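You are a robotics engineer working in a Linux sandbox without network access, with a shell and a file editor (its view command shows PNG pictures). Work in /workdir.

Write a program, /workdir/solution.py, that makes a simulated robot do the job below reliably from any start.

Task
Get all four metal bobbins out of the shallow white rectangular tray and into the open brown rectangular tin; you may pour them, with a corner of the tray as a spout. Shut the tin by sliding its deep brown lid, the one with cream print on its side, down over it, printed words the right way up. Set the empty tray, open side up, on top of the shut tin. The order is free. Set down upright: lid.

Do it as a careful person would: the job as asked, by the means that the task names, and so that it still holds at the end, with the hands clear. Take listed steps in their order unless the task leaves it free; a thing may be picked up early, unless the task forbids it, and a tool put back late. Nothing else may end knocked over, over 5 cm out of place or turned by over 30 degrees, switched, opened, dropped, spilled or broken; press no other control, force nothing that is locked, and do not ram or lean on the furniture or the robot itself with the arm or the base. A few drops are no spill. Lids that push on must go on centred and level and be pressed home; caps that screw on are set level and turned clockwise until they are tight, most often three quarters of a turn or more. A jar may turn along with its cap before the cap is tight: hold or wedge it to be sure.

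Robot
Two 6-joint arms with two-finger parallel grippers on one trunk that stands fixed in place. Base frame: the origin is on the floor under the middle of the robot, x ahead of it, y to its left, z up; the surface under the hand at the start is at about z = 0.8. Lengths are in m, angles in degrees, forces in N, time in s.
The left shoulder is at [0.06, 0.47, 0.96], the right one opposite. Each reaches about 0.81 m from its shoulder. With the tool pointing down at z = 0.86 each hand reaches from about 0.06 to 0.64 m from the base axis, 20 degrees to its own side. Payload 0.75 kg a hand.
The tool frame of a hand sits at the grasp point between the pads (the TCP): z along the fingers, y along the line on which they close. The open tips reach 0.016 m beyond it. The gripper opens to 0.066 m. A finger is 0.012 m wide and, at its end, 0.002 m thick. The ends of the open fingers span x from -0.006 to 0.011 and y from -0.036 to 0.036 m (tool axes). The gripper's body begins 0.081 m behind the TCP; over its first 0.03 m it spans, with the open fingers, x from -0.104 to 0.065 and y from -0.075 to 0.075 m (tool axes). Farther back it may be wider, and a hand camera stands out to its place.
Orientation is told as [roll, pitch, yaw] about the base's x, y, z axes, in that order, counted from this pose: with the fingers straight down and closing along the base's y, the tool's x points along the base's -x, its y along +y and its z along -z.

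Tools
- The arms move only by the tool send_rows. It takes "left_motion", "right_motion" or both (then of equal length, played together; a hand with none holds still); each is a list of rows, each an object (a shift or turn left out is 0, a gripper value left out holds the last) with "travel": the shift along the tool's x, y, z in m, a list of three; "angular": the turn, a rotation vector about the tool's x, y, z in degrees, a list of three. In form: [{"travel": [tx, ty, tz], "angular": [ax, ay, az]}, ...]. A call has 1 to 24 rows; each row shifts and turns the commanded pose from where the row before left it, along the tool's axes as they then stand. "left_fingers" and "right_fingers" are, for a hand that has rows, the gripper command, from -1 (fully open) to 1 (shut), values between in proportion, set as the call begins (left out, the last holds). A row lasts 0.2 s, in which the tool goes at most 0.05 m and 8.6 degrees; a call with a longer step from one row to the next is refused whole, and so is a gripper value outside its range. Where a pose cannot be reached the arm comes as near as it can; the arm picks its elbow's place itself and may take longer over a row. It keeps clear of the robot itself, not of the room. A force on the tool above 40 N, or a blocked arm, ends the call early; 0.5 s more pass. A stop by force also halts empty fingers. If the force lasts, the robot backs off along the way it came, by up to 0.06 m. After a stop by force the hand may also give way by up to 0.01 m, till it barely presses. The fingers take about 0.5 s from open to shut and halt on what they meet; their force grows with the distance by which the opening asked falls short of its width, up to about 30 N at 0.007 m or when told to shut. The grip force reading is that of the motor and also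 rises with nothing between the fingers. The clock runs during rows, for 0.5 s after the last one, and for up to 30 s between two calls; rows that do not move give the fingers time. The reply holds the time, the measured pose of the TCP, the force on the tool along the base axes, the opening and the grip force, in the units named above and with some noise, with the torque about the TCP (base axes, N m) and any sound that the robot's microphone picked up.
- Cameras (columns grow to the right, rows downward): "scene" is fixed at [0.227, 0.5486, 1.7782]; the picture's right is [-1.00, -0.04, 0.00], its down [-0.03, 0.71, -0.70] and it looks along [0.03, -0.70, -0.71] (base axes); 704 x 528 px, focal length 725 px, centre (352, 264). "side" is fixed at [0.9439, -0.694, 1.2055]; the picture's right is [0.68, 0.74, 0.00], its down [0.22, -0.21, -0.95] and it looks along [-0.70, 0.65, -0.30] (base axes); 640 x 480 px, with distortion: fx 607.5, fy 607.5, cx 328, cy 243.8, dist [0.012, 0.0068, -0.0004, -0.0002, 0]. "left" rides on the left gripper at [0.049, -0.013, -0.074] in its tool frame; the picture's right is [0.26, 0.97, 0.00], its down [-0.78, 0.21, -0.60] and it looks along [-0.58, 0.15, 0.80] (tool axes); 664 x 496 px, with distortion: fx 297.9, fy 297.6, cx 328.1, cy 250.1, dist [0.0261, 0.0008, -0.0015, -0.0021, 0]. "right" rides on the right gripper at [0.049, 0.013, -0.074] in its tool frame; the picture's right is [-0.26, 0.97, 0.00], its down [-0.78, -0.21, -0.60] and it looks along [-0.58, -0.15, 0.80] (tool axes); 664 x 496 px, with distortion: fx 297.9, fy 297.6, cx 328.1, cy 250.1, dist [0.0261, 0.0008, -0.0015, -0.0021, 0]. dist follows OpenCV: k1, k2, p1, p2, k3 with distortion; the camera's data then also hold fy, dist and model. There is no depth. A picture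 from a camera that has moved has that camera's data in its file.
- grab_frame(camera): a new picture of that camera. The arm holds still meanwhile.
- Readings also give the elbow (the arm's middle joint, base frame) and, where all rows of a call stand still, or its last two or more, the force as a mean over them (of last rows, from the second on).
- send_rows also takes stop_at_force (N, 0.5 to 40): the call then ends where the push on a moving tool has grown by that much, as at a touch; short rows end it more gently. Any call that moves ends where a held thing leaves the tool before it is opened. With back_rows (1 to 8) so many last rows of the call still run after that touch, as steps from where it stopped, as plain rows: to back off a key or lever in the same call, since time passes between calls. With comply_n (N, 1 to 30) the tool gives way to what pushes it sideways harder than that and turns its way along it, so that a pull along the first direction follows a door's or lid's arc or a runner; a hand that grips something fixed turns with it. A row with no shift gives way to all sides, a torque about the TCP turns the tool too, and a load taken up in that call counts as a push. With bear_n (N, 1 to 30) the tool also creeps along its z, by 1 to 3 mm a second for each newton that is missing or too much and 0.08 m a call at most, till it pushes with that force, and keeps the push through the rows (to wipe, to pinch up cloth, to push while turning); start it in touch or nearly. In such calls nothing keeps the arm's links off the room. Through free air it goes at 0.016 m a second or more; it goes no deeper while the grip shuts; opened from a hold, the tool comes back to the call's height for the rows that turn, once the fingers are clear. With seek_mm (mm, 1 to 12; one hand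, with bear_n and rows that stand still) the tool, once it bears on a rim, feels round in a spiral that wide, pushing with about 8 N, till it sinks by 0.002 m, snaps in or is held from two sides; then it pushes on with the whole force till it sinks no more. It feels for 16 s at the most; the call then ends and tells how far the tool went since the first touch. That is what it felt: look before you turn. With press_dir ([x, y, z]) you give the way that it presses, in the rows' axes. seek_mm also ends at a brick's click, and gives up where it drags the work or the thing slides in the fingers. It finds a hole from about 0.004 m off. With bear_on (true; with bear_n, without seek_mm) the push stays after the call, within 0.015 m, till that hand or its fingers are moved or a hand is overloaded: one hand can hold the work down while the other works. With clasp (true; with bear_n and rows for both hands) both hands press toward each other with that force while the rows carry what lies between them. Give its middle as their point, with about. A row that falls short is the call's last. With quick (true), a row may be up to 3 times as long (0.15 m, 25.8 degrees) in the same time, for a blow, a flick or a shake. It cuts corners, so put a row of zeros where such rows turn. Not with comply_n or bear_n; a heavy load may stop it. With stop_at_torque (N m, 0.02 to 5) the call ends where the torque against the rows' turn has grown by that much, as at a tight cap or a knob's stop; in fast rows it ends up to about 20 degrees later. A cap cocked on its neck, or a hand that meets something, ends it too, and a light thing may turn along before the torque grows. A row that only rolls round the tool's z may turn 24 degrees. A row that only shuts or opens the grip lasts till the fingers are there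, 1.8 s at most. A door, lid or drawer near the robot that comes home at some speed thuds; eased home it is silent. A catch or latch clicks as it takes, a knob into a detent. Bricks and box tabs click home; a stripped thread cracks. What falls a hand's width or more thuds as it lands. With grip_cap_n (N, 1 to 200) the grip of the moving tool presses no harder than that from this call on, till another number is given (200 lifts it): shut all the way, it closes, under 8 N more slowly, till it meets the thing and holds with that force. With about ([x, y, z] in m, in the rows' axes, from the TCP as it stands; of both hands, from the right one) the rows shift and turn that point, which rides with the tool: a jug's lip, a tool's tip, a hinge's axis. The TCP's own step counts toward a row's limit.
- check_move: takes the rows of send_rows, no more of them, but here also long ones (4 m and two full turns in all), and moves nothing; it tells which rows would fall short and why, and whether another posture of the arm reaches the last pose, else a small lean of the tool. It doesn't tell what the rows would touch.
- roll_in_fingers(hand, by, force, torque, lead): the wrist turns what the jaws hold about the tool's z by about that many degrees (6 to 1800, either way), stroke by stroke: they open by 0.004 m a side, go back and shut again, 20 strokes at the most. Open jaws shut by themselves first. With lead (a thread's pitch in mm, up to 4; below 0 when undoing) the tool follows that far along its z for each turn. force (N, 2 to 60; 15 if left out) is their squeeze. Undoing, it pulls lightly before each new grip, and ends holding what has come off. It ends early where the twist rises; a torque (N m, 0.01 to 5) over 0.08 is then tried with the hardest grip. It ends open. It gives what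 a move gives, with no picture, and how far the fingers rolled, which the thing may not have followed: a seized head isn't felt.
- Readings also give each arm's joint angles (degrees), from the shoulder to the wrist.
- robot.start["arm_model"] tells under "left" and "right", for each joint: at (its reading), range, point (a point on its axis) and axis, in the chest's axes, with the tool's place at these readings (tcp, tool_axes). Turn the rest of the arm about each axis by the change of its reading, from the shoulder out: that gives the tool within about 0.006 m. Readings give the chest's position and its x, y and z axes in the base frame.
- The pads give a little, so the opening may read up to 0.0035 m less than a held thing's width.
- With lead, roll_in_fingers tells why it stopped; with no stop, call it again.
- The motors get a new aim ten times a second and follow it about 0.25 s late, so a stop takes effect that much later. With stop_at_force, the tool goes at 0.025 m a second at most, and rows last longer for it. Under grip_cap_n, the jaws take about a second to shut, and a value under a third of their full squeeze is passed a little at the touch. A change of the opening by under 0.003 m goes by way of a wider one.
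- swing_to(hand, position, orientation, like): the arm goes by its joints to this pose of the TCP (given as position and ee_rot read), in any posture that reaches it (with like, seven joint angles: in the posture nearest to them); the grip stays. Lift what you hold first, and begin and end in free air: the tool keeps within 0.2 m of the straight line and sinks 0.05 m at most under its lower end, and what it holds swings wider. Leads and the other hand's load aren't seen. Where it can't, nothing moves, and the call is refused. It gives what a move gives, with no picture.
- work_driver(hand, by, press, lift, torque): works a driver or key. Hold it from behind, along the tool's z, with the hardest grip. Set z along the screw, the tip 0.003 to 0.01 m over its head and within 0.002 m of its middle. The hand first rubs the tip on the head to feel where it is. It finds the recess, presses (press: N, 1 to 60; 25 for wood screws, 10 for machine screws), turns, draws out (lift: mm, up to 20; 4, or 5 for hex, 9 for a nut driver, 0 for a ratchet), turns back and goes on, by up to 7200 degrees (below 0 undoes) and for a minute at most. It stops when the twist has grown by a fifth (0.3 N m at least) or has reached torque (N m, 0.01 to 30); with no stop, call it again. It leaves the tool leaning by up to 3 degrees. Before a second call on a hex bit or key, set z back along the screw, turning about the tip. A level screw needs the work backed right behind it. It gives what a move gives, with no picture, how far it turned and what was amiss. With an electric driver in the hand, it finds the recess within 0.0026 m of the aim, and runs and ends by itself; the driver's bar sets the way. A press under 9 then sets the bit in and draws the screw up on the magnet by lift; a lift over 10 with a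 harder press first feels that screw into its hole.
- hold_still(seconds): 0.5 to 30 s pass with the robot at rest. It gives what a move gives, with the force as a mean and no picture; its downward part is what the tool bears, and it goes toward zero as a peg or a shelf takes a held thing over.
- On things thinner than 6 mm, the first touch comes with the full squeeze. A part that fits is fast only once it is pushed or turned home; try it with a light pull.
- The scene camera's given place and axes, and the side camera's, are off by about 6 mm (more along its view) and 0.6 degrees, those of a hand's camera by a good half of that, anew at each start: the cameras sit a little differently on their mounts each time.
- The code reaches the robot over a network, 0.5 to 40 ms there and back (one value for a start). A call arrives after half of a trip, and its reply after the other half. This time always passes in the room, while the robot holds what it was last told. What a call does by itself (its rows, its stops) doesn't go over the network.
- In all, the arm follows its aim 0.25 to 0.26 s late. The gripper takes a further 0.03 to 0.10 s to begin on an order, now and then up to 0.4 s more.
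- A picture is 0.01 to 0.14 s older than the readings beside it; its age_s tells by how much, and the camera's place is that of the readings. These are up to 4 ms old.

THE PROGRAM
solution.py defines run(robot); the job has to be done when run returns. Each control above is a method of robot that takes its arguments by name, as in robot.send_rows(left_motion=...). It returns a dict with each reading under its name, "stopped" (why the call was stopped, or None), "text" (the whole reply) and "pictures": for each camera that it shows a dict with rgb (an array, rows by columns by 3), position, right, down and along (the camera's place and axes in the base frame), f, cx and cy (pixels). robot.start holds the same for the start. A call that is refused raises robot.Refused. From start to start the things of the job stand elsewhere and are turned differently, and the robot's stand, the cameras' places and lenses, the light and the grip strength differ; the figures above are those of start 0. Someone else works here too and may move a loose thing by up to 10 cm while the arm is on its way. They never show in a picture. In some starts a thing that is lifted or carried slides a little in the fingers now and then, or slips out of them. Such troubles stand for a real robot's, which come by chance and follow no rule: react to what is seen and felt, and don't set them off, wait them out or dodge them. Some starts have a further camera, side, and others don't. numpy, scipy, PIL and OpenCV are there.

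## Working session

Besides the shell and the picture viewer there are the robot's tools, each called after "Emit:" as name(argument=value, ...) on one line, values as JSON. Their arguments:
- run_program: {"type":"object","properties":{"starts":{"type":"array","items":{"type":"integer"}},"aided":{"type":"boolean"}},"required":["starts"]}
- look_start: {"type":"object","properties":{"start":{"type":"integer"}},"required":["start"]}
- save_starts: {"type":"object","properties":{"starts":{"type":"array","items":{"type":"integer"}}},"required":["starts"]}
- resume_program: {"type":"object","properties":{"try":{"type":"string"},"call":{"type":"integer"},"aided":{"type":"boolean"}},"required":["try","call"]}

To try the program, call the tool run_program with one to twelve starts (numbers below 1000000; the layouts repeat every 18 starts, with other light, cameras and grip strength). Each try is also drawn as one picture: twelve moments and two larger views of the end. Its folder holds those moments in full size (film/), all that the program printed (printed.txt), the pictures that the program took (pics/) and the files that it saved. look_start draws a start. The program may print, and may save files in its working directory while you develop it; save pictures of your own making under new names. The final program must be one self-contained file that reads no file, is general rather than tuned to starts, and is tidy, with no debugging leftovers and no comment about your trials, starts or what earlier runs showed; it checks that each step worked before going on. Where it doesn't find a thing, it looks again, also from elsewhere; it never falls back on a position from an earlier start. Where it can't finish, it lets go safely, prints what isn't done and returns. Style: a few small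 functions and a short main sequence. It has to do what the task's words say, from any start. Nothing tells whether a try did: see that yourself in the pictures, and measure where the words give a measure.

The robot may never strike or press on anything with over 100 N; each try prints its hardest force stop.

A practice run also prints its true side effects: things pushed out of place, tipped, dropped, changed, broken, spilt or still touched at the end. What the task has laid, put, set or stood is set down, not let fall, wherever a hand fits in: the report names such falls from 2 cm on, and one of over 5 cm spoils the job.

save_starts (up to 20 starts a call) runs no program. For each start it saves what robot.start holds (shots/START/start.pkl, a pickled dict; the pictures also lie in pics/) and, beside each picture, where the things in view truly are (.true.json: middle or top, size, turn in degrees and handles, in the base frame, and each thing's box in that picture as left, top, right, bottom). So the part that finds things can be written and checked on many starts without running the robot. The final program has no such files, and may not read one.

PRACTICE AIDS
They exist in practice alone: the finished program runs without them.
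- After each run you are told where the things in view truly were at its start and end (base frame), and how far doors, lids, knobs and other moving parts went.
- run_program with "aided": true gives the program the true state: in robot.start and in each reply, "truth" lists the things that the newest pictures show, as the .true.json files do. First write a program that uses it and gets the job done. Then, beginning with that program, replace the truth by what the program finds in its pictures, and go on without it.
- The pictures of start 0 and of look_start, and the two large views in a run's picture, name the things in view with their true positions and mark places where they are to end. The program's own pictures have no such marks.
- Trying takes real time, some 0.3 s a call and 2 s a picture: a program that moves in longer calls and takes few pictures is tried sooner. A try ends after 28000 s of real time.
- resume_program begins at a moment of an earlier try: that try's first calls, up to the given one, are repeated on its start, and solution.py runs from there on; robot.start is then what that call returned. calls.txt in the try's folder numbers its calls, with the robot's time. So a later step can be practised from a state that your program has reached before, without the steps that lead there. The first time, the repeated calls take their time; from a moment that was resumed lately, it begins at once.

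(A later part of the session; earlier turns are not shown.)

View /tmp/a.png

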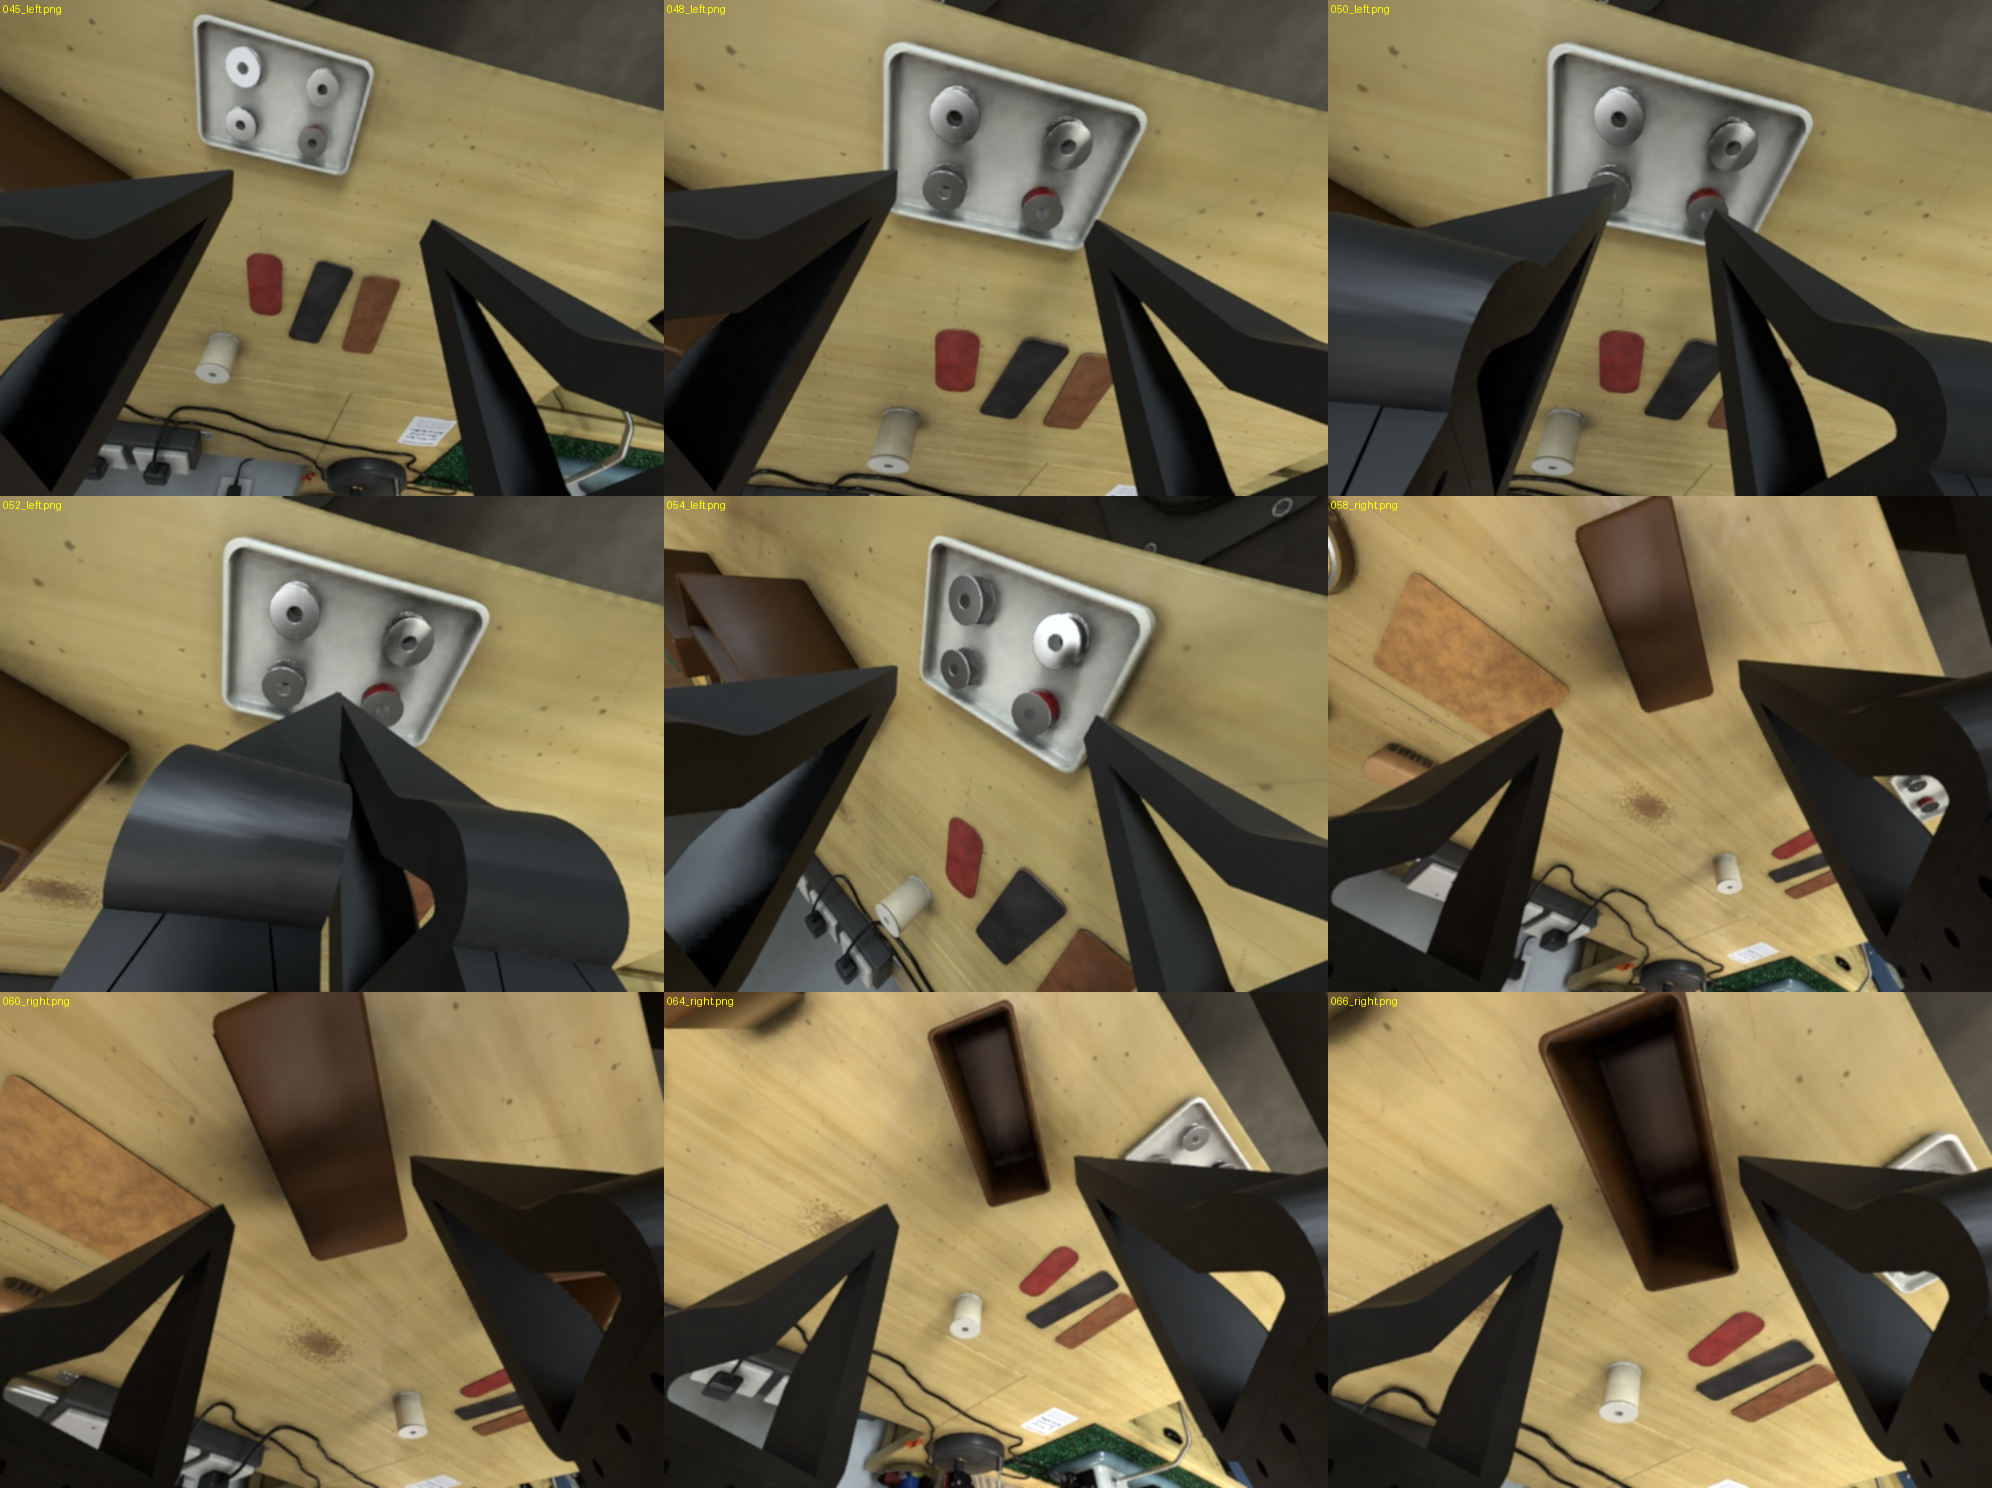

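View /tmp/b.png

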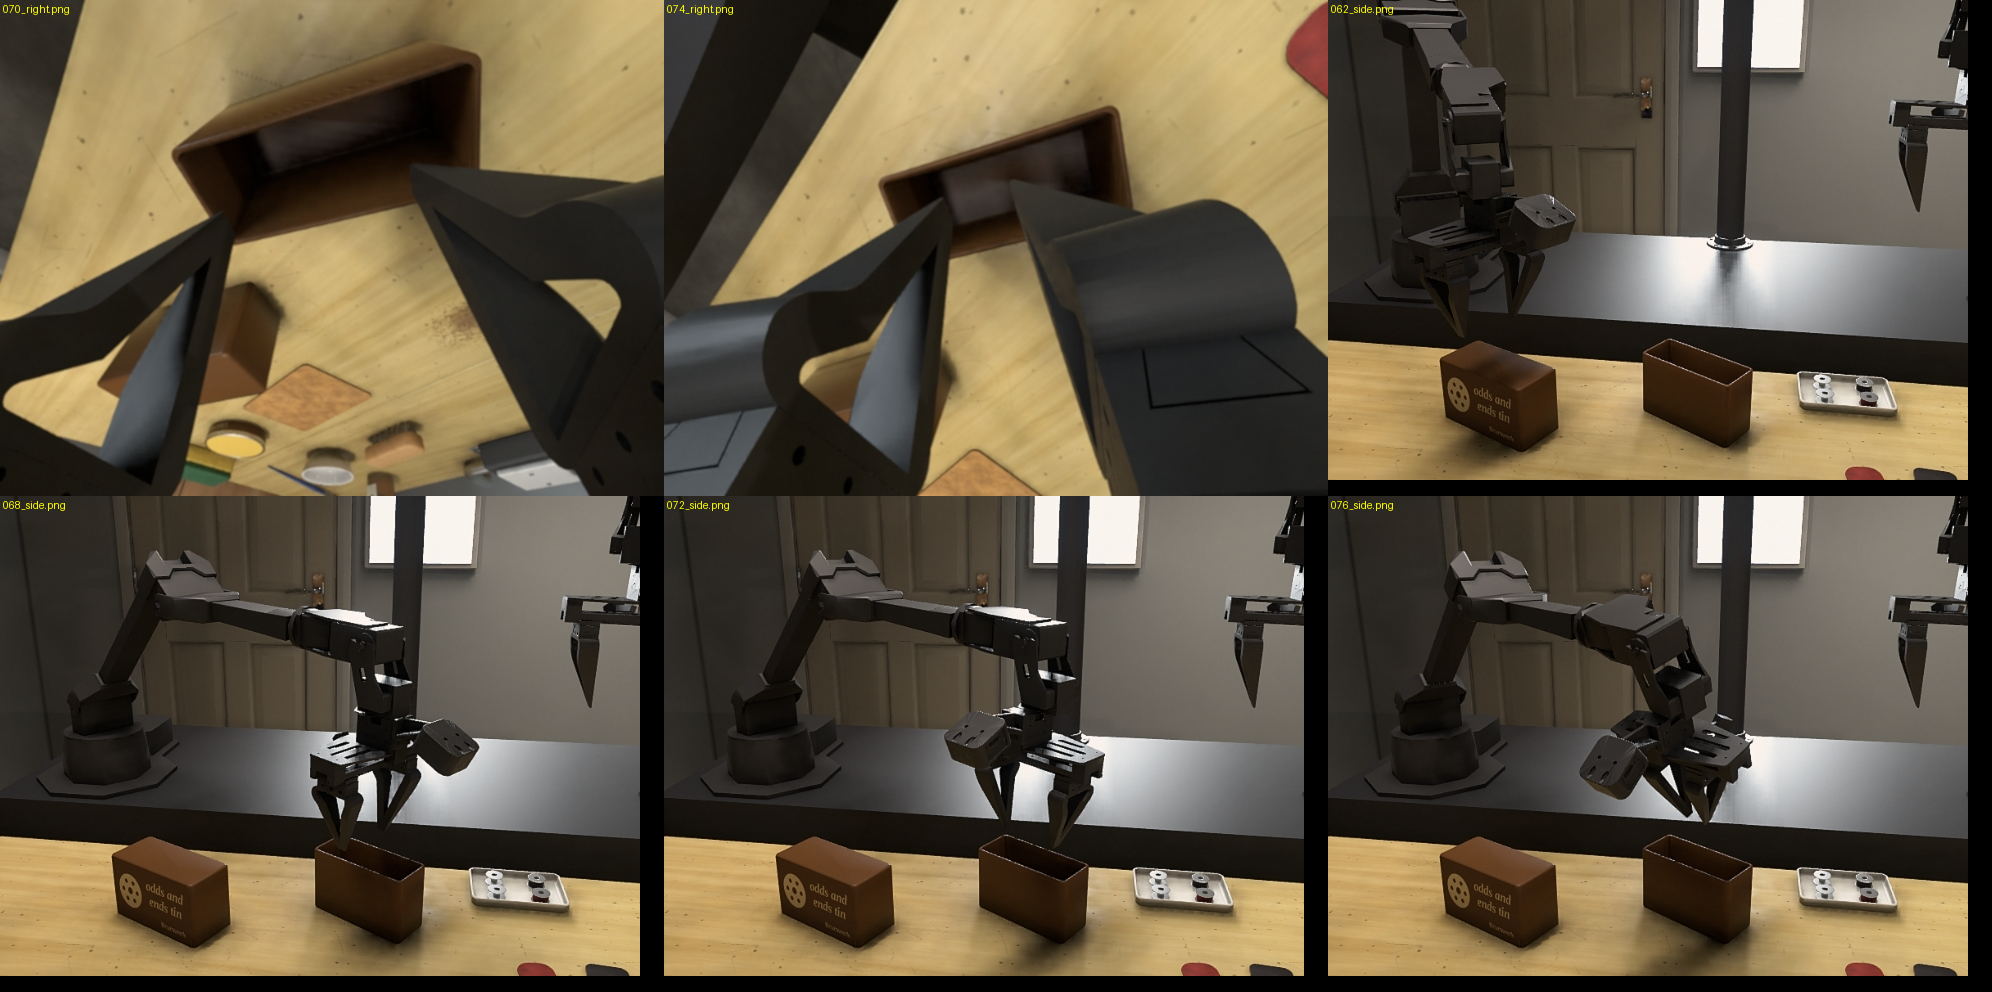

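```bash
cd /workdir; cat > dev/kin.py <<'E'
import numpy as np
from scipy.spatial.transform import Rotation as Rot
R0=np.diag([-1.,1,-1])
J6=[0,1,3,4,5,6]
def T_(R=np.eye(3),p=(0,0,0)):
    T=np.eye(4);T[:3,:3]=R;T[:3,3]=p;return T
class Kin:
    def __init__(s,start,h):
        m=start['arm_model'][h]
        C=np.array(start['chest axes']).T;c=np.array(start['chest position'])
        s.at=np.radians(np.array(m['at'])[J6]);s.pt=np.array(m['point'])[J6]@C.T+c
        s.ax=np.array(m['axis'])[J6]@C.T;s.ax/=np.linalg.norm(s.ax,axis=1)[:,None]
        s.T0=T_(Rot.from_matrix(C@np.array(m['tool_axes']).T).as_matrix(),C@m['tcp']+c)
    def fk(s,q,jac=False):
        T=np.eye(4);A=[];P=[]
        for a,p,d in zip(s.ax,s.pt,q-s.at):
            A.append(T[:3,:3]@a);P.append(T[:3,:3]@p+T[:3,3])
            R=Rot.from_rotvec(a*d).as_matrix();T=T@T_(R,p-R@p)
        T=T@s.T0
        if jac:
            A=np.array(A);return T,np.vstack([np.cross(A,T[:3,3]-np.array(P)).T,A.T])
        return T
    def ik(s,T,q):
        q=q.copy()
        for i in range(30):
            F,J=s.fk(q,True)
            e=np.r_[T[:3,3]-F[:3,3],Rot.from_matrix(T[:3,:3]@F[:3,:3].T).as_rotvec()]
            q+=np.clip(np.linalg.solve(J,e),-.3,.3)
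            if np.abs(e).max()<1e-7:break
        return q
def rd(r,h): return T_(Rot.from_euler('xyz',r[h+'_ee_rot'],degrees=True).as_matrix()@R0,r[h+'_position'])
E
cat > dev/a1.py <<'E'
import pickle,sys;sys.path.insert(0,'dev')
from kin import *
np.set_printoptions(precision=2,suppress=True,linewidth=200)
s=pickle.load(open('shots/1/start.pkl','rb'))
K={h:Kin(s,h) for h in('left','right')}
for e in pickle.load(open('runs/002_start1/log.pkl','rb')):
    if e[0]=='go':
        _,h,p,rpy,r=e
        q=np.radians(np.array(r[h+'_joint angles'])[J6])
        T=T_(Rot.from_euler('xyz',rpy,degrees=True).as_matrix()@R0,p)
        qc=K[h].ik(T,q);qm=K[h].ik(rd(r,h),q)
        F,J=K[h].fk(q,True)
        tau=J.T@np.r_[r[h+'_ft_force'],r[h+'_ft_torque']]
        print(h[0],np.degrees(qm),'cmd-q',np.degrees(qc-qm),'ikerr',np.degrees(qm-q),'tau',tau)
E
python3 dev/a1.py
python3 -c "
from PIL import Image
P='runs/002_start1/pics/'
M=Image.new('RGB',(1800,1300))
M.paste(Image.open(P+'054_left.png').crop((230,20,510,300)).resize((840,840),Image.BICUBIC),(0,0))
M.paste(Image.open(P+'070_right.png').crop((380,20,500,140)).resize((600,600),Image.BICUBIC),(850,0))
M.paste(Image.open(P+'062_side.png').crop((100,325,240,460)).resize((700,675),Image.BICUBIC),(850,610))
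M.paste(Image.open(P+'062_side.png').crop((455,360,585,430)).resize((845,455),Image.BICUBIC),(0,845))
M.save('/tmp/a.png')"
```

```text
r [53.35  8.65 82.27 -0.02 89.69 53.59] cmd-q [-0.21 -0.82 -0.21  0.05  0.44 -0.51] ikerr [ 0.05 -0.05  0.07 -0.02 -0.01 -0.01] tau [-0.01 -0.83 -5.13 -0.09 -3.16  0.06]
r [53.26  8.44 82.7   0.06 89.53 53.6 ] cmd-q [-0.12 -0.61 -0.64 -0.03  0.61 -0.52] ikerr [ 0.06 -0.06  0.1  -0.04 -0.07  0.  ] tau [ 0.51 -0.18 -4.84  0.17 -3.27  0.05]
r [53.26  8.43 82.72  0.06 89.52 53.59] cmd-q [-0.12 -0.59 -0.66 -0.03  0.61 -0.51] ikerr [ 0.06 -0.07  0.02 -0.04 -0.08 -0.01] tau [ 0.4  -0.5  -4.81  0.13 -3.06  0.02]
r [53.25  8.41 82.74  0.06 89.52 53.59] cmd-q [-0.11 -0.58 -0.68 -0.03  0.62 -0.5 ] ikerr [ 0.05 -0.09  0.04 -0.04 -0.08 -0.01] tau [ 0.36 -0.86 -4.68  0.09 -2.79  0.01]
r [53.25  8.38 82.78  0.06 89.51 53.19] cmd-q [-0.11 -0.55 -0.72 -0.02  0.63 -0.11] ikerr [ 0.05 -0.02  0.08 -0.04 -0.09 -0.01] tau [ 0.08 -0.09 -3.73 -0.01 -2.69  0.04]
r [53.25  8.45 82.69  0.08 89.67 53.18] cmd-q [-0.22 -0.5  -0.79 -0.04  0.51 -0.22] ikerr [ 0.05  0.05 -0.01 -0.02  0.07  0.08] tau [ 0.17  1.77  0.31  0.06 -1.05  0.06]
r [53.01  8.35 82.8   0.07 89.66 52.85] cmd-q [-0.1  -0.28 -1.06 -0.04  0.56  0.  ] ikerr [ 0.01 -0.05  0.1  -0.03 -0.04 -0.05] tau [0.31 3.03 3.7  0.08 0.78 0.01]
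r [52.97  8.36 82.38  0.03 89.78 52.81] cmd-q [-0.17 -0.17 -0.8   0.    0.47 -0.07] ikerr [ 0.07 -0.04  0.08 -0.07 -0.12  0.01] tau [0.12 2.6  4.11 0.02 1.38 0.04]
r [52.86  8.3  82.21  0.07 89.79 52.7 ] cmd-q [-0.17  0.01 -0.79 -0.04  0.51 -0.07] ikerr [ 0.06 -0.1   0.21 -0.03 -0.11 -0.  ] tau [ 0.01  2.67  4.52 -0.06  1.62  0.07]
r [52.86  8.33 82.12  0.07 89.86 52.7 ] cmd-q [-0.28  0.1  -0.86 -0.04  0.48 -0.18] ikerr [ 0.06 -0.07  0.12 -0.03 -0.04 -0.  ] tau [0.15 2.28 4.16 0.02 1.59 0.06]
r [52.67  8.41 81.94  0.07 89.96 52.51] cmd-q [-0.21  0.15 -0.85 -0.04  0.42 -0.11] ikerr [ 0.07  0.01  0.04 -0.03  0.06  0.01] tau [0.34 2.44 4.71 0.11 1.99 0.06]
r [52.54  8.34 81.77  0.11 89.99 52.39] cmd-q [-0.2   0.34 -0.84 -0.08  0.44 -0.1 ] ikerr [-0.06 -0.06  0.07  0.01 -0.01 -0.01] tau [0.3  2.02 4.71 0.1  2.15 0.05]
r [52.57  8.36 81.6   0.03 90.07 52.41] cmd-q [-0.22  0.32 -0.67 -0.    0.36 -0.12] ikerr [ 0.07 -0.04  0.   -0.07 -0.03  0.01] tau [-0.07  2.03  4.52 -0.1   2.    0.03]
r [52.56  8.37 81.55  0.03 90.11 52.4 ] cmd-q [-0.12  0.46 -0.83 -0.    0.37 -0.02] ikerr [ 0.06 -0.03  0.05 -0.07  0.01 -0.  ] tau [-0.27  2.04  4.24 -0.17  1.79  0.06]
r [52.53  8.36 81.33  0.1  90.26 52.37] cmd-q [-0.01  0.63 -0.83 -0.06  0.28  0.09] ikerr [ 0.03 -0.04  0.03 -0.   -0.04 -0.03] tau [0.12 1.96 4.92 0.01 2.33 0.02]
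r [52.53  8.35 81.23  0.08 90.23 52.37] cmd-q [ 0.07  0.8  -0.95 -0.04  0.37  0.17] ikerr [ 0.03 -0.05  0.13 -0.02 -0.07 -0.03] tau [ 0.19  1.43  4.39  0.    2.41 -0.03]
r [52.54  8.37 81.18  0.08 90.27 52.38] cmd-q [ 0.15  0.95 -1.11 -0.04  0.38  0.25] ikerr [ 0.04 -0.03  0.08 -0.02 -0.03 -0.02] tau [-0.37  1.4   4.07 -0.22  2.18  0.01]
r [52.57  8.39 80.65  0.1  90.41 52.31] cmd-q [ 0.21  1.09 -0.8  -0.07  0.29  0.41] ikerr [-0.03 -0.01  0.05  0.    0.01 -0.09] tau [-0.32  1.59  5.65 -0.23  3.1  -0.02]
r [52.74  8.61 80.53  0.04 90.4  52.48] cmd-q [ 0.12  1.02 -0.89 -0.01  0.37  0.32] ikerr [ 0.04 -0.09  0.13 -0.06 -0.    0.08] tau [-0.08  1.8   5.87 -0.1   3.28 -0.03]
r [52.77  8.67 80.37  0.1  90.41 52.51] cmd-q [ 0.17  1.13 -0.96 -0.07  0.41  0.37] ikerr [-0.03 -0.03  0.07 -0.   -0.09  0.01] tau [-0.42  1.95  5.95 -0.3   3.13 -0.06]
r [52.79  8.7  80.29  0.1  90.46 52.53] cmd-q [ 0.16  1.1  -0.88 -0.07  0.36  0.36] ikerr [-0.01 -0.    0.09 -0.   -0.04  0.03] tau [-0.17  1.56  5.35 -0.16  2.9  -0.05]
r [52.86  8.8  80.23  0.1  90.42 52.6 ] cmd-q [ 0.08  0.99 -0.63 -0.06  0.21  0.28] ikerr [ 0.06 -0.    0.03 -0.   -0.08  0.  ] tau [-0.11  0.9   4.57 -0.11  2.88 -0.04]
r [52.87  8.8  80.23  0.08 90.28 52.61] cmd-q [ 0.07  0.99 -0.43 -0.05  0.16  0.28] ikerr [ 0.07 -0.    0.03 -0.02 -0.12  0.01] tau [-0.18 -0.73  1.18 -0.15  1.57 -0.05]
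r [52.87  8.83 80.19  0.08 90.29 52.61] cmd-q [ 0.08  0.96 -0.2  -0.05 -0.04  0.28] ikerr [ 0.07  0.03 -0.01 -0.02 -0.01  0.01] tau [-0.34 -0.38  1.33 -0.22  1.48 -0.03]
r [52.86  8.94 80.18  0.08 90.19 52.6 ] cmd-q [ 0.09  0.85  0.01 -0.05 -0.14  0.29] ikerr [ 0.06  0.04 -0.02 -0.02 -0.01 -0.  ] tau [-0.23 -0.62  0.84 -0.17  1.25 -0.01]
r [52.88  8.93 80.21  0.06 90.03 52.62] cmd-q [ 0.07  0.86  0.16 -0.03 -0.16  0.27] ikerr [-0.02  0.03  0.01 -0.04  0.03  0.02] tau [ 0.08 -1.72 -0.88 -0.01  0.54 -0.04]
r [52.88  8.89 80.61  0.12 89.59 52.61] cmd-q [ 0.07  0.9  -0.05 -0.09  0.08  0.27] ikerr [-0.02 -0.11  0.11  0.02 -0.01  0.01] tau [-0.03 -2.5  -3.06 -0.08 -0.68 -0.04]
r [52.88  8.93 80.65  0.12 89.51 52.62] cmd-q [ 0.06  0.86  0.11 -0.09 -0.03  0.27] ikerr [-0.02 -0.07  0.05  0.02  0.01  0.02] tau [-0.12 -2.15 -2.87 -0.12 -0.72 -0.03]
r [52.89  8.95 80.67  0.12 89.48 52.63] cmd-q [ 0.05  0.84  0.09 -0.09  0.01  0.26] ikerr [-0.01 -0.05  0.07  0.02 -0.02  0.03] tau [-0.42 -2.48 -2.88 -0.26 -0.55 -0.06]
r [52.89  8.92 80.74  0.12 89.43 52.63] cmd-q [ 0.05  0.87 -0.18 -0.09  0.24  0.26] ikerr [-0.01 -0.08  0.14  0.02 -0.07  0.03] tau [-0.12 -1.84 -2.23 -0.08 -0.53  0.01]
r [52.91  8.96 80.73  0.06 89.49 52.65] cmd-q [ 0.03  0.83 -0.35 -0.03  0.38  0.23] ikerr [ 0.01 -0.04  0.03 -0.04 -0.01  0.05] tau [-0.13 -0.43  0.78 -0.12  0.57 -0.02]
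r [52.9   8.98 80.69  0.08 89.64 52.64] cmd-q [ 0.04  0.81 -0.51 -0.05  0.42  0.25] ikerr [ 0.   -0.02  0.09 -0.02 -0.06  0.04] tau [-0.38  0.47  2.7  -0.23  1.55 -0.06]
r [52.89  8.95 80.71  0.1  89.79 52.63] cmd-q [ 0.05  0.84 -0.72 -0.06  0.46  0.25] ikerr [-0.01 -0.05  0.11 -0.   -0.11  0.03] tau [-0.25  1.85  5.2  -0.2   2.62 -0.04]
r [52.93  8.95 80.47  0.1  90.03 52.67] cmd-q [ 0.02  0.84 -0.67 -0.06  0.41  0.22] ikerr [ 0.03 -0.05  0.07 -0.   -0.07  0.07] tau [0.25 1.67 5.7  0.08 3.11 0.  ]
r [52.92  8.94 80.44  0.12 90.21 52.66] cmd-q [ 0.03  0.85 -0.83 -0.08  0.42  0.23] ikerr [ 0.02 -0.06  0.14  0.02 -0.09  0.06] tau [-0.1   1.79  5.15 -0.07  2.65 -0.02]
r [52.91  8.98 80.13  0.12 90.49 52.65] cmd-q [ 0.03  0.82 -0.71 -0.08  0.33  0.23] ikerr [ 0.01 -0.02  0.13  0.02 -0.01  0.05] tau [0.03 1.74 5.54 0.   2.99 0.  ]
l [ 50.31   0.94 109.13  -0.03  69.27  50.28] cmd-q [ 0.29  1.01  0.06  0.07 -0.36  0.26] ikerr [ 0.01 -0.06  0.03 -0.03  0.07  0.08] tau [-0.64 -1.57 -1.24 -0.33  0.35 -0.01]
l [ 54.2   13.56 109.49  -0.1   56.65  54.32] cmd-q [ 0.21  0.7  -0.06  0.15 -0.3   0.03] ikerr [ 0.   -0.04 -0.01 -0.1  -0.05  0.12] tau [-0.59 -0.32  1.55 -0.18  1.5   0.04]
l [ 54.27  13.77 109.4   -0.    56.59  54.23] cmd-q [ 0.15  0.49  0.03  0.05 -0.24  0.12] ikerr [ 0.07  0.07 -0.   -0.    0.09  0.03] tau [-0.27 -0.51  2.16 -0.08  1.63  0.01]
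l [ 54.22  13.74 109.45   0.01  56.21  54.28] cmd-q [ 0.19  0.53 -0.03  0.04  0.14  0.07] ikerr [ 0.02  0.04 -0.05  0.01  0.01 -0.02] tau [-0.58 -1.06  0.39 -0.21  0.68  0.01]
l [ 32.96   3.96 137.93  68.71  35.09 -24.88] cmd-q [-0.39 -1.    0.23 -0.05  0.51  0.32] ikerr [ 0.06 -0.04  0.03  0.11 -0.11 -0.08] tau [-0.94  1.41 -2.67  0.45 -2.02 -0.06]
l [ 42.14  -7.17 100.01   0.43  86.3   42.27] cmd-q [ 0.4   0.8  -0.75 -0.4   0.86  0.23] ikerr [ 0.04  0.03  0.01  0.03  0.   -0.03] tau [-0.24  0.59  4.3  -0.16  2.2  -0.07]
r [ 35.67  10.22  87.39   0.54  81.83 -29.16] cmd-q [ 0.14  0.63  0.15 -0.57 -0.18 -0.08] ikerr [-0.03 -0.08  0.09  0.04 -0.07  0.04] tau [ 0.42 -0.96 -0.03  0.19  0.56 -0.02]
r [ 35.47  13.65  96.2    0.5   69.32 -29.56] cmd-q [ 0.35  0.55  0.41 -0.52 -0.09  0.33] ikerr [-0.03 -0.05  0.1  -0.    0.02 -0.06] tau [ 0.13 -2.4  -2.69  0.06 -0.54  0.02]
r [ 56.88  42.75  35.19   0.11 101.71  -2.26] cmd-q [ 0.12  1.65 -2.5  -0.12  1.24  0.19] ikerr [-0.02 -0.15  0.29 -0.09 -0.09  0.04] tau [-0.25  3.94  6.79  0.    5.75 -0.08]
r [57.05 43.65 50.9   0.14 87.01 -2.02] cmd-q [-0.06 -1.59 -0.44 -0.15  0.52 -0.05] ikerr [-0.05 -0.15  0.2   0.04 -0.09 -0.02] tau [-0.37 -2.26 -7.34 -0.07 -6.05 -0.01]
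r [57.03 43.42 50.76  0.18 87.33 87.36] cmd-q [-0.04 -1.36 -0.3  -0.13  0.15  0.57] ikerr [ 0.03 -0.08  0.16 -0.02 -0.07 -0.04] tau [ 0.37  3.34  2.33 -0.05  0.34 -0.06]
r [50.04 43.51 49.37 19.54 90.02 80.54] cmd-q [-0.16  0.73 -0.58  0.24  0.26 -0.2 ] ikerr [ 0.04 -0.09  0.17 -0.06 -0.18 -0.06] tau [ 2.15  3.04  6.99 -0.44  5.45  0.05]
```

View /tmp/a.png

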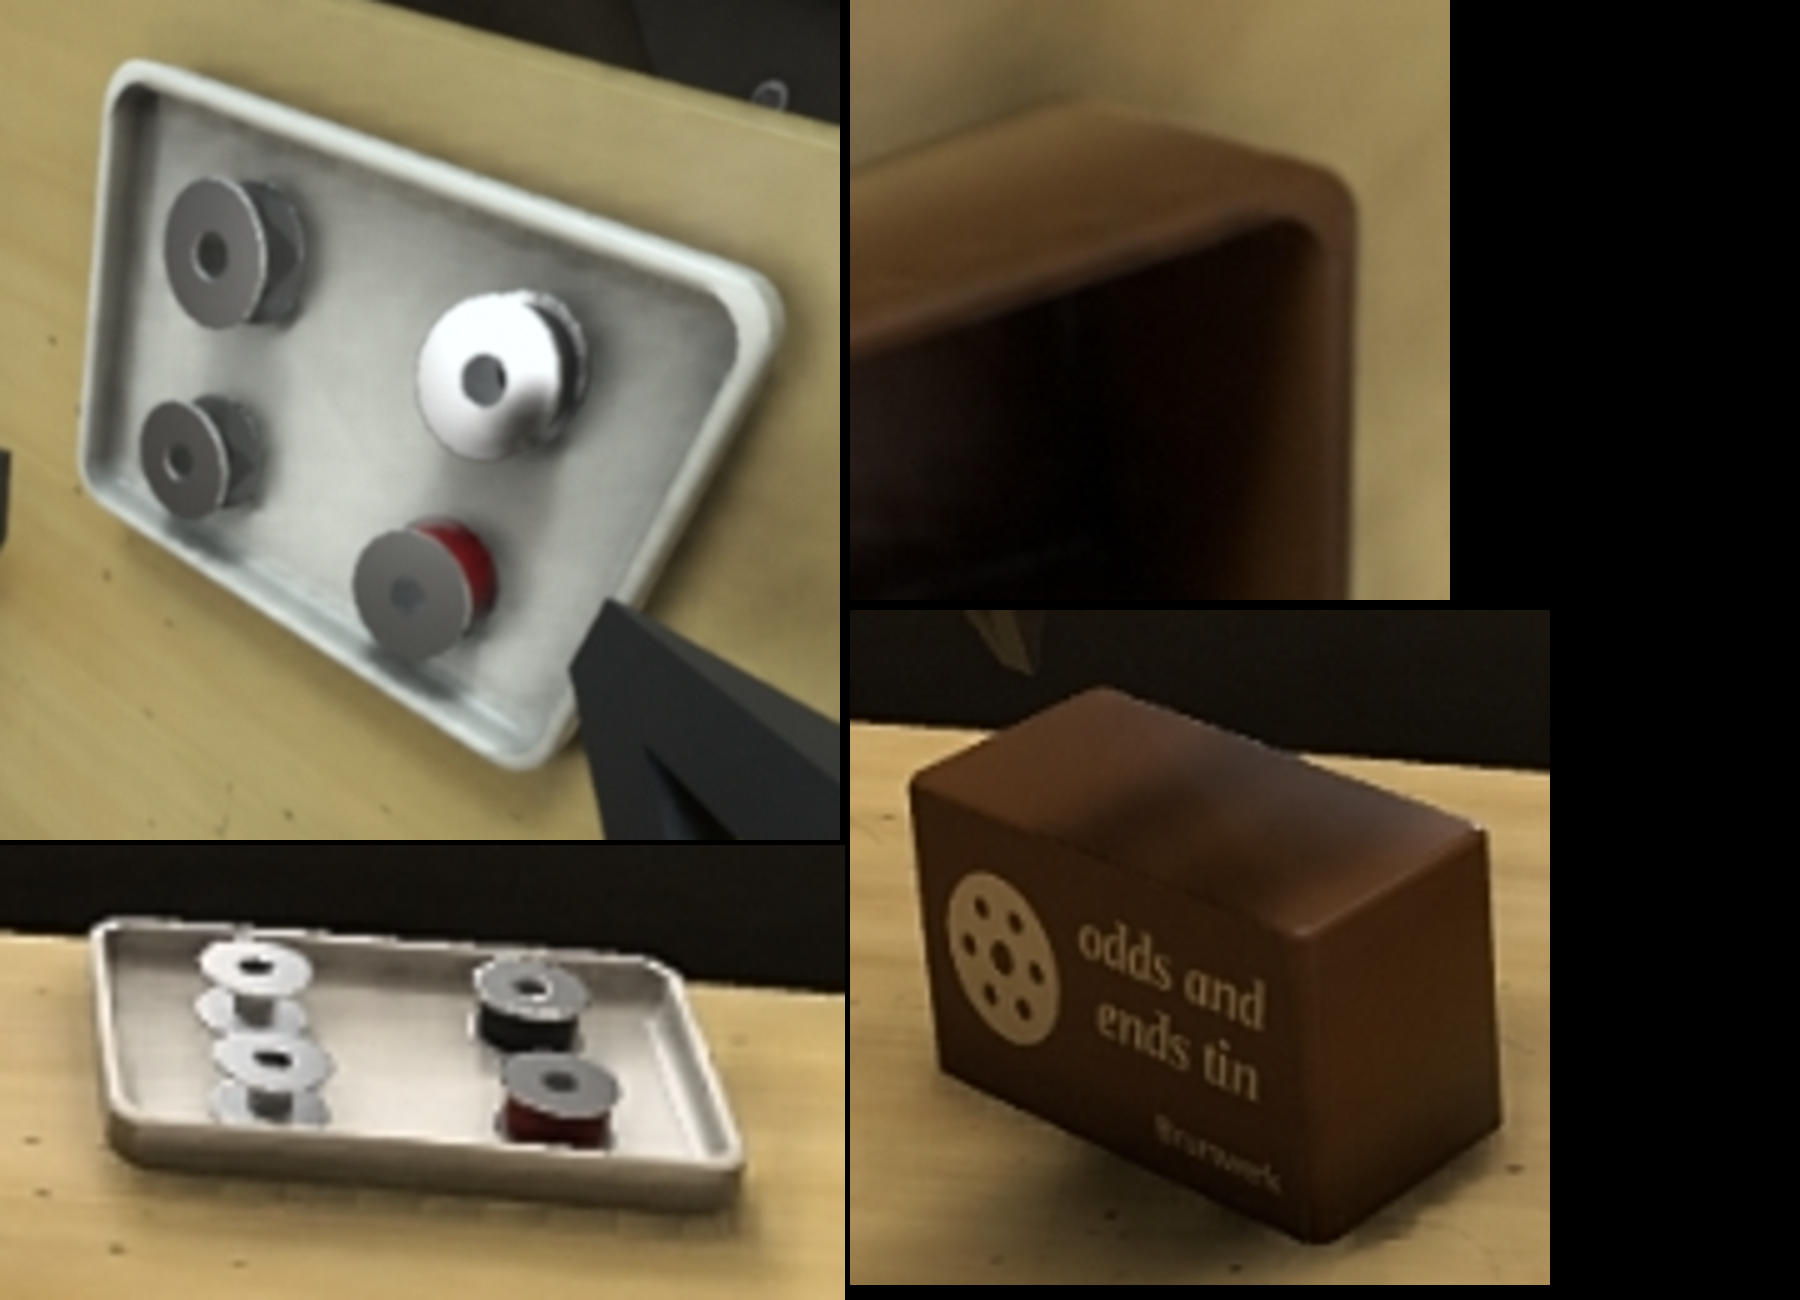

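```bash
cd /workdir; cat > dev/vis.py <<'E'
import numpy as np, cv2
from scipy.spatial.transform import Rotation as Rot
TABLE=0.8
def pose(p=(0,0,0),rot=(0,0,0)):
    T=np.eye(4);T[:3,:3]=Rot.from_rotvec(rot,degrees=True).as_matrix();T[:3,3]=p;return T
def inv(T):
    R=T[:3,:3].T;U=np.eye(4);U[:3,:3]=R;U[:3,3]=-R@T[:3,3];return U
def apply(T,P): return np.asarray(P)@T[:3,:3].T+T[:3,3]
def twist(T): return np.r_[T[:3,3],Rot.from_matrix(T[:3,:3]).as_rotvec(degrees=True)]
def ring(l,w,r,z,n=4):
    a=np.linspace(0,np.pi/2,n);out=[]
    for k,(sx,sy) in enumerate([(1,1),(-1,1),(-1,-1),(1,-1)]):
        out.append(np.c_[sx*(l/2-r)+r*np.cos(a+k*np.pi/2),sy*(w/2-r)+r*np.sin(a+k*np.pi/2),np.full(n,z)])
    return np.vstack(out)
class Shape:
    def __init__(s,name,size,rings,tint,mouth=None):
        s.name=name;s.size=np.array(size);s.pts=np.vstack(rings);s.tint=np.array(tint,np.float32);s.mouth=mouth
BROWN=(2,-2.6,.2);WHITE=(-1,0,1.3)
def mk(tr=.005,lr=.001,yr=.007):
    TIN=Shape('tin',(.118,.05,.075),[ring(.118,.05,tr,0),ring(.118,.05,tr,.075)],BROWN,ring(.112,.044,.003,.075))
    LID=Shape('lid',(.126,.058,.074),[ring(.126,.058,lr,0,2),ring(.126,.058,lr,.071,2),ring(.125,.057,.005,.074)],BROWN)
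    TRAY=Shape('tray',(.11,.075,.012),[ring(.11,.075,yr,0),ring(.11,.075,yr,.0115)],WHITE,ring(.104,.069,.005,.0115))
    return TIN,LID,TRAY
TIN,LID,TRAY=mk()
class View:
    def __init__(s,pic):
        s.f=np.array([pic['f'],pic.get('fy',pic['f'])]);s.c=np.array([pic['cx'],pic['cy']])-.5
        rgb=np.asarray(pic['rgb'])
        s.blind=np.zeros(rgb.shape[:2],np.uint8)
        if 'dist' in pic:
            K=np.array([[s.f[0],0,s.c[0]],[0,s.f[1],s.c[1]],[0,0,1]])
            m=cv2.initUndistortRectifyMap(K,np.array(pic['dist']),None,K,rgb.shape[1::-1],cv2.CV_32FC1)
            rgb=cv2.remap(rgb,*m,cv2.INTER_CUBIC,borderMode=cv2.BORDER_REPLICATE)
            s.blind=cv2.remap(s.blind,*m,cv2.INTER_NEAREST,borderValue=1)
        s.rgb=rgb.astype(np.float32);s.log=np.log(s.rgb+12)
        s.T=np.eye(4);s.T[:3,:3]=Rot.from_matrix(np.array([pic['right'],pic['down'],pic['along']]).T).as_matrix();s.T[:3,3]=pic['position']
    def px(s,C): return C[...,:2]/np.maximum(C[...,2:],1e-3)*s.f+s.c
    def project(s,P): return s.px(apply(inv(s.T),P))
def sample(img,uv,border=0):
    sh=uv.shape[:-1];m=uv.reshape(sh[0],-1,2).astype(np.float32)
    return cv2.remap(img,m,None,cv2.INTER_LINEAR,borderValue=border).reshape(sh+img.shape[2:])
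def along(view,M,loop,step=5):
    """points on the closed 3D loop, outward image normals"""
    uv=view.px(apply(M,loop));d=np.roll(uv,-1,0)-uv;L=np.linalg.norm(d,axis=1)+1e-9
    sgn=np.sign(np.sum(uv[:,0]*d[:,1]-uv[:,1]*d[:,0]))
    cum=np.r_[0,np.cumsum(L)];t=np.arange(step/2,cum[-1],max(step,cum[-1]/400));k=np.searchsorted(cum,t)-1
    a=((t-cum[k])/L[k])[:,None];z=apply(M,loop)[:,2];z0=z[k][:,None];z1=np.roll(z,-1)[k][:,None]
    a=a*z0/(a*z0+(1-a)*z1)
    return loop[k]*(1-a)+np.roll(loop,-1,0)[k]*a, sgn*np.c_[d[k,1],-d[k,0]]/L[k][:,None]
def outline(view,shape,M,step=5):
    h=cv2.convexHull(view.px(apply(M,shape.pts)).astype(np.float32),returnPoints=False)[:,0]
    return along(view,M,shape.pts[h],step)
def edges(view,uv,n,reach,tint):
    t=np.arange(-reach-2,reach+2.01,.5);tan=np.c_[-n[:,1],n[:,0]]
    G=uv[:,None,None]+t[None,:,None,None]*n[:,None,None]+np.array([-1.5,0,1.5])[None,None,:,None]*tan[:,None,None]
    rgb=sample(view.rgb,G).mean(2);blind=sample(view.blind,G,1).max(2)>0
    F=np.log(rgb+12)@tint
    pol=F[:,:-8]-F[:,8:]
    g=np.linalg.norm(rgb[:,5:-3]-rgb[:,3:-5],axis=2)
    t=t[4:-4];lev=np.linalg.norm(rgb[:,4:-4],axis=2)+40
    peak=np.zeros_like(g,bool);peak[:,1:-1]=(g[:,1:-1]>=g[:,:-2])&(g[:,1:-1]>g[:,2:])
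    q=np.sqrt(np.clip(pol/.4,0,1)*np.clip(g/lev/.12,0,1.5))*peak*~(blind[:,:-8]|blind[:,8:]|blind[:,4:-4])
    k=np.clip(np.argmax(q*np.exp(-.5*(t/reach)**2),1),1,len(t)-2);i=np.arange(len(uv))
    a,b,c=g[i,k-1],g[i,k],g[i,k+1]
    off=t[k]+.25*np.clip((a-c)/np.minimum(a-2*b+c,-1e-6),-1,1)
    w=np.where(q[i,k]>.3,np.minimum(q[i,k],1),0)
    return off,w,~blind[:,len(t)//2+4]
def fit(view,shape,T,sig=(.02,.02,.02,6,6,6),reaches=(20,14,10,7,5,4,3,3,2.5,2.5),dbg=None):
    T0=T.copy();sig=np.array(sig)
    for reach in reaches:
        M=inv(view.T)@T
        P,n=outline(view,shape,M);uv=view.px(apply(M,P))
        off,w,seen=edges(view,uv,n,reach,shape.tint)
        J=np.stack([np.sum((view.px(apply(M@pose(e[:3],e[3:]),P))-uv)*n,1)/e.sum() for e in np.diag([1e-4]*3+[.05]*3)],1)
        x=np.zeros(6);e0=twist(inv(T0)@T);s=max(reach/4,.6)
        for k in range(6):
            r=off-J@x;W=w/(1+(r/(s*(3 if k<2 else 1)))**2)**2/(2*s)**2
            H=J.T@(W[:,None]*J)+np.diag(sig**-2.)
            x=np.linalg.solve(H,J.T@(W*off)-e0/sig**2)
        T=T@pose(x[:3],x[3:])
    good=(w>0)&(abs(r)<1)
    if dbg is not None: dbg.update(uv=uv,n=n,off=off,w=w,good=good,r=r,P=P,J=J,W=W)
    return T,good.sum()/max(seen.sum(),1),np.sqrt(np.diag(np.linalg.inv(H))),np.sqrt(np.mean(r[good]**2))
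def draw(view,dbgs,sc=2):
    im=cv2.resize(view.rgb.astype(np.uint8),None,fx=sc,fy=sc,interpolation=cv2.INTER_CUBIC)
    m=cv2.resize(view.blind,None,fx=sc,fy=sc,interpolation=cv2.INTER_NEAREST)>0
    im[m]=(im[m]*.7+np.array([0,0,70])).astype(np.uint8)
    for d in dbgs:
        for u,g,w in zip(d['uv'],d['good'],d['w']):
            cv2.circle(im,tuple(np.round(((u+.5)*sc-.5)*16).astype(int).tolist()),20,(0,255,0) if g else (255,0,0) if w>0 else (255,0,255),-1,cv2.LINE_AA,4)
    return im
E
cat > dev/a2.py <<'E'
import pickle,sys;sys.path.insert(0,'dev')
from kin import *
from vis import *
from PIL import Image
np.set_printoptions(precision=2,suppress=True,linewidth=200)
tr={'tin':pose((.357,-.013,.8),(0,0,59)),'lid':pose((.394,-.229,.8),(0,0,65)),'tray':pose((.282,.16,.8),(0,0,-90))}
L=pickle.load(open('runs/002_start1/log.pkl','rb'))
which=[None,TRAY,TRAY,TRAY,TRAY,TRAY,LID,LID,LID,LID,TIN,TIN,TIN,TRAY,TIN,TIN,TIN,TIN,TIN,LID]
ims=[];k=-1
for e in L:
    if e[0]=='go': last=e
    if e[0]=='snap':
        k+=1;S=which[k]
        if S is None: continue
        v=View(e[2]['pictures'][e[1]]);d={}
        hand=e[1] in('left','right')
        T,q,sd,rms=fit(v,S,tr[S.name],dbg=d,**({} if hand else dict(sig=(.02,.02,.005,1,1,5))))
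        T,q,sd,rms=fit(v,S,T,dbg=d,**({} if hand else dict(sig=(.02,.02,.005,1,1,5))))
        s=''
        if hand:
            H=rd(last[4],e[1]);Ht=tr[S.name]@inv(T)@H
            s=f"true-read pos {(Ht[:3,3]-H[:3,3])*1000} rot {Rot.from_matrix(Ht[:3,:3]@H[:3,:3].T).as_rotvec(degrees=True)} q {last[4][e[1]+'_joint angles']}"
        else: s=str(twist(inv(tr[S.name])@T)*[1e3,1e3,1e3,1,1,1])
        print(k,e[1],S.name,round(q,2),round(rms,2),sd*[1e3,1e3,1e3,1,1,1],s)
        if hand: ims.append(draw(v,[d],1))
while len(ims)%3: ims.append(ims[0]*0)
Image.fromarray(np.vstack([np.hstack(ims[i:i+3]) for i in range(3,12,3)])).save('/tmp/a.png')
E
python3 dev/a2.py
```

```text
1 left tray 1.0 0.23 [0.15 0.14 0.5  1.16 1.02 0.24] true-read pos [-6.02 -6.95 -0.29] rot [-0.42 -1.08 -1.84] q [50.3, 1.0, 0.0, 109.1, 0.0, 69.2, 50.2]
2 left tray 0.9 0.23 [0.11 0.08 0.19 0.43 0.48 0.16] true-read pos [-4.81 -4.65 -1.66] rot [-1.51 -1.27 -1.95] q [54.2, 13.6, 0.0, 109.5, 0.0, 56.7, 54.2]
3 left tray 0.83 0.25 [0.17 0.08 0.26 0.5  1.01 0.17] true-read pos [-4.86 -4.54 -2.3 ] rot [-1.68 -1.06 -1.94] q [54.2, 13.7, 0.0, 109.4, 0.0, 56.5, 54.2]
4 left tray 0.81 0.24 [0.13 0.08 0.18 0.59 0.64 0.14] true-read pos [-3.96 -3.97 -1.96] rot [-2.17 -0.55 -1.97] q [54.2, 13.7, 0.0, 109.5, 0.0, 56.2, 54.3]
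5 left tray 0.87 0.28 [0.17 0.1  0.28 0.48 0.31 0.14] true-read pos [-0.88 -1.14 -0.35] rot [ 0.75 -2.12 -0.82] q [32.9, 4.0, 0.0, 137.9, 68.6, 35.2, -24.8]
6 right lid 0.95 0.24 [0.83 2.42 0.58 2.02 0.71 0.19] true-read pos [-3.25 -7.24  2.79] rot [ 0.78  0.3  -2.44] q [35.7, 10.3, 0.0, 87.3, 0.5, 81.9, -29.2]
7 right lid 0.95 0.38 [0.39 1.33 0.26 1.13 0.35 0.14] true-read pos [-2.66 -4.2   4.04] rot [ 0.06  0.48 -2.31] q [35.5, 13.7, 0.0, 96.1, 0.5, 69.3, -29.5]
8 scene lid 0.98 0.17 [2.63 5.29 3.53 0.97 0.87 1.72] [ -1.4  -18.89   0.99  -0.06  -0.12   0.11]
9 side lid 0.82 0.28 [2.66 2.08 1.95 0.73 0.61 0.7 ] [-5.99 10.44 -2.93 -0.19 -0.65 -1.82]
10 right tin 0.86 0.37 [1.45 2.79 0.8  2.19 1.33 0.26] true-read pos [ 1.71 13.45  6.99] rot [-7.3   1.03 -3.88] q [56.9, 42.9, 0.0, 34.9, 0.2, 101.8, -2.3]
11 right tin 0.99 0.09 [0.32 1.04 0.23 0.84 0.28 0.1 ] true-read pos [-0.22 -2.17  3.89] rot [-1.3  -0.13 -2.44] q [57.1, 43.8, 0.0, 50.7, 0.1, 87.1, -2.0]
12 scene tin 0.91 0.31 [1.52 4.95 3.7  0.99 0.89 1.69] [  1.27 -15.45   0.78   0.04   0.     0.17]
13 side tray 0.51 0.25 [1.   6.02 3.52 0.99 0.76 1.38] [ -4.72 -27.04  -0.05   0.13  -0.17   0.05]
14 right tin 0.84 0.26 [0.41 0.15 0.21 0.18 0.47 0.15] true-read pos [5.19 0.44 2.95] rot [-1.07 -0.12 -2.26] q [57.0, 43.5, 0.0, 50.6, 0.2, 87.4, 87.4]
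15 scene tin 0.96 0.34 [1.58 5.01 3.71 0.99 0.88 1.67] [  0.65 -16.46  -0.04   0.04   0.13  -0.22]
16 side tin 0.83 0.27 [1.69 2.26 1.69 0.88 0.65 0.98] [-3.63  8.98 -0.27 -0.02  0.76  0.8 ]
17 right tin 0.76 0.33 [1.04 0.14 0.56 0.2  1.03 0.15] true-read pos [5.8  7.01 1.08] rot [-7.55  0.26 -2.15] q [50.0, 43.6, 0.0, 49.2, 19.6, 90.2, 80.6]
18 scene tin 0.96 0.3 [1.51 4.97 3.67 0.99 0.87 1.63] [  0.37 -17.11  -0.49   0.05   0.21  -0.38]
19 side lid 0.81 0.29 [2.69 2.1  1.98 0.73 0.61 0.7 ] [-6.04 10.5  -2.9  -0.19 -0.63 -1.78]
```

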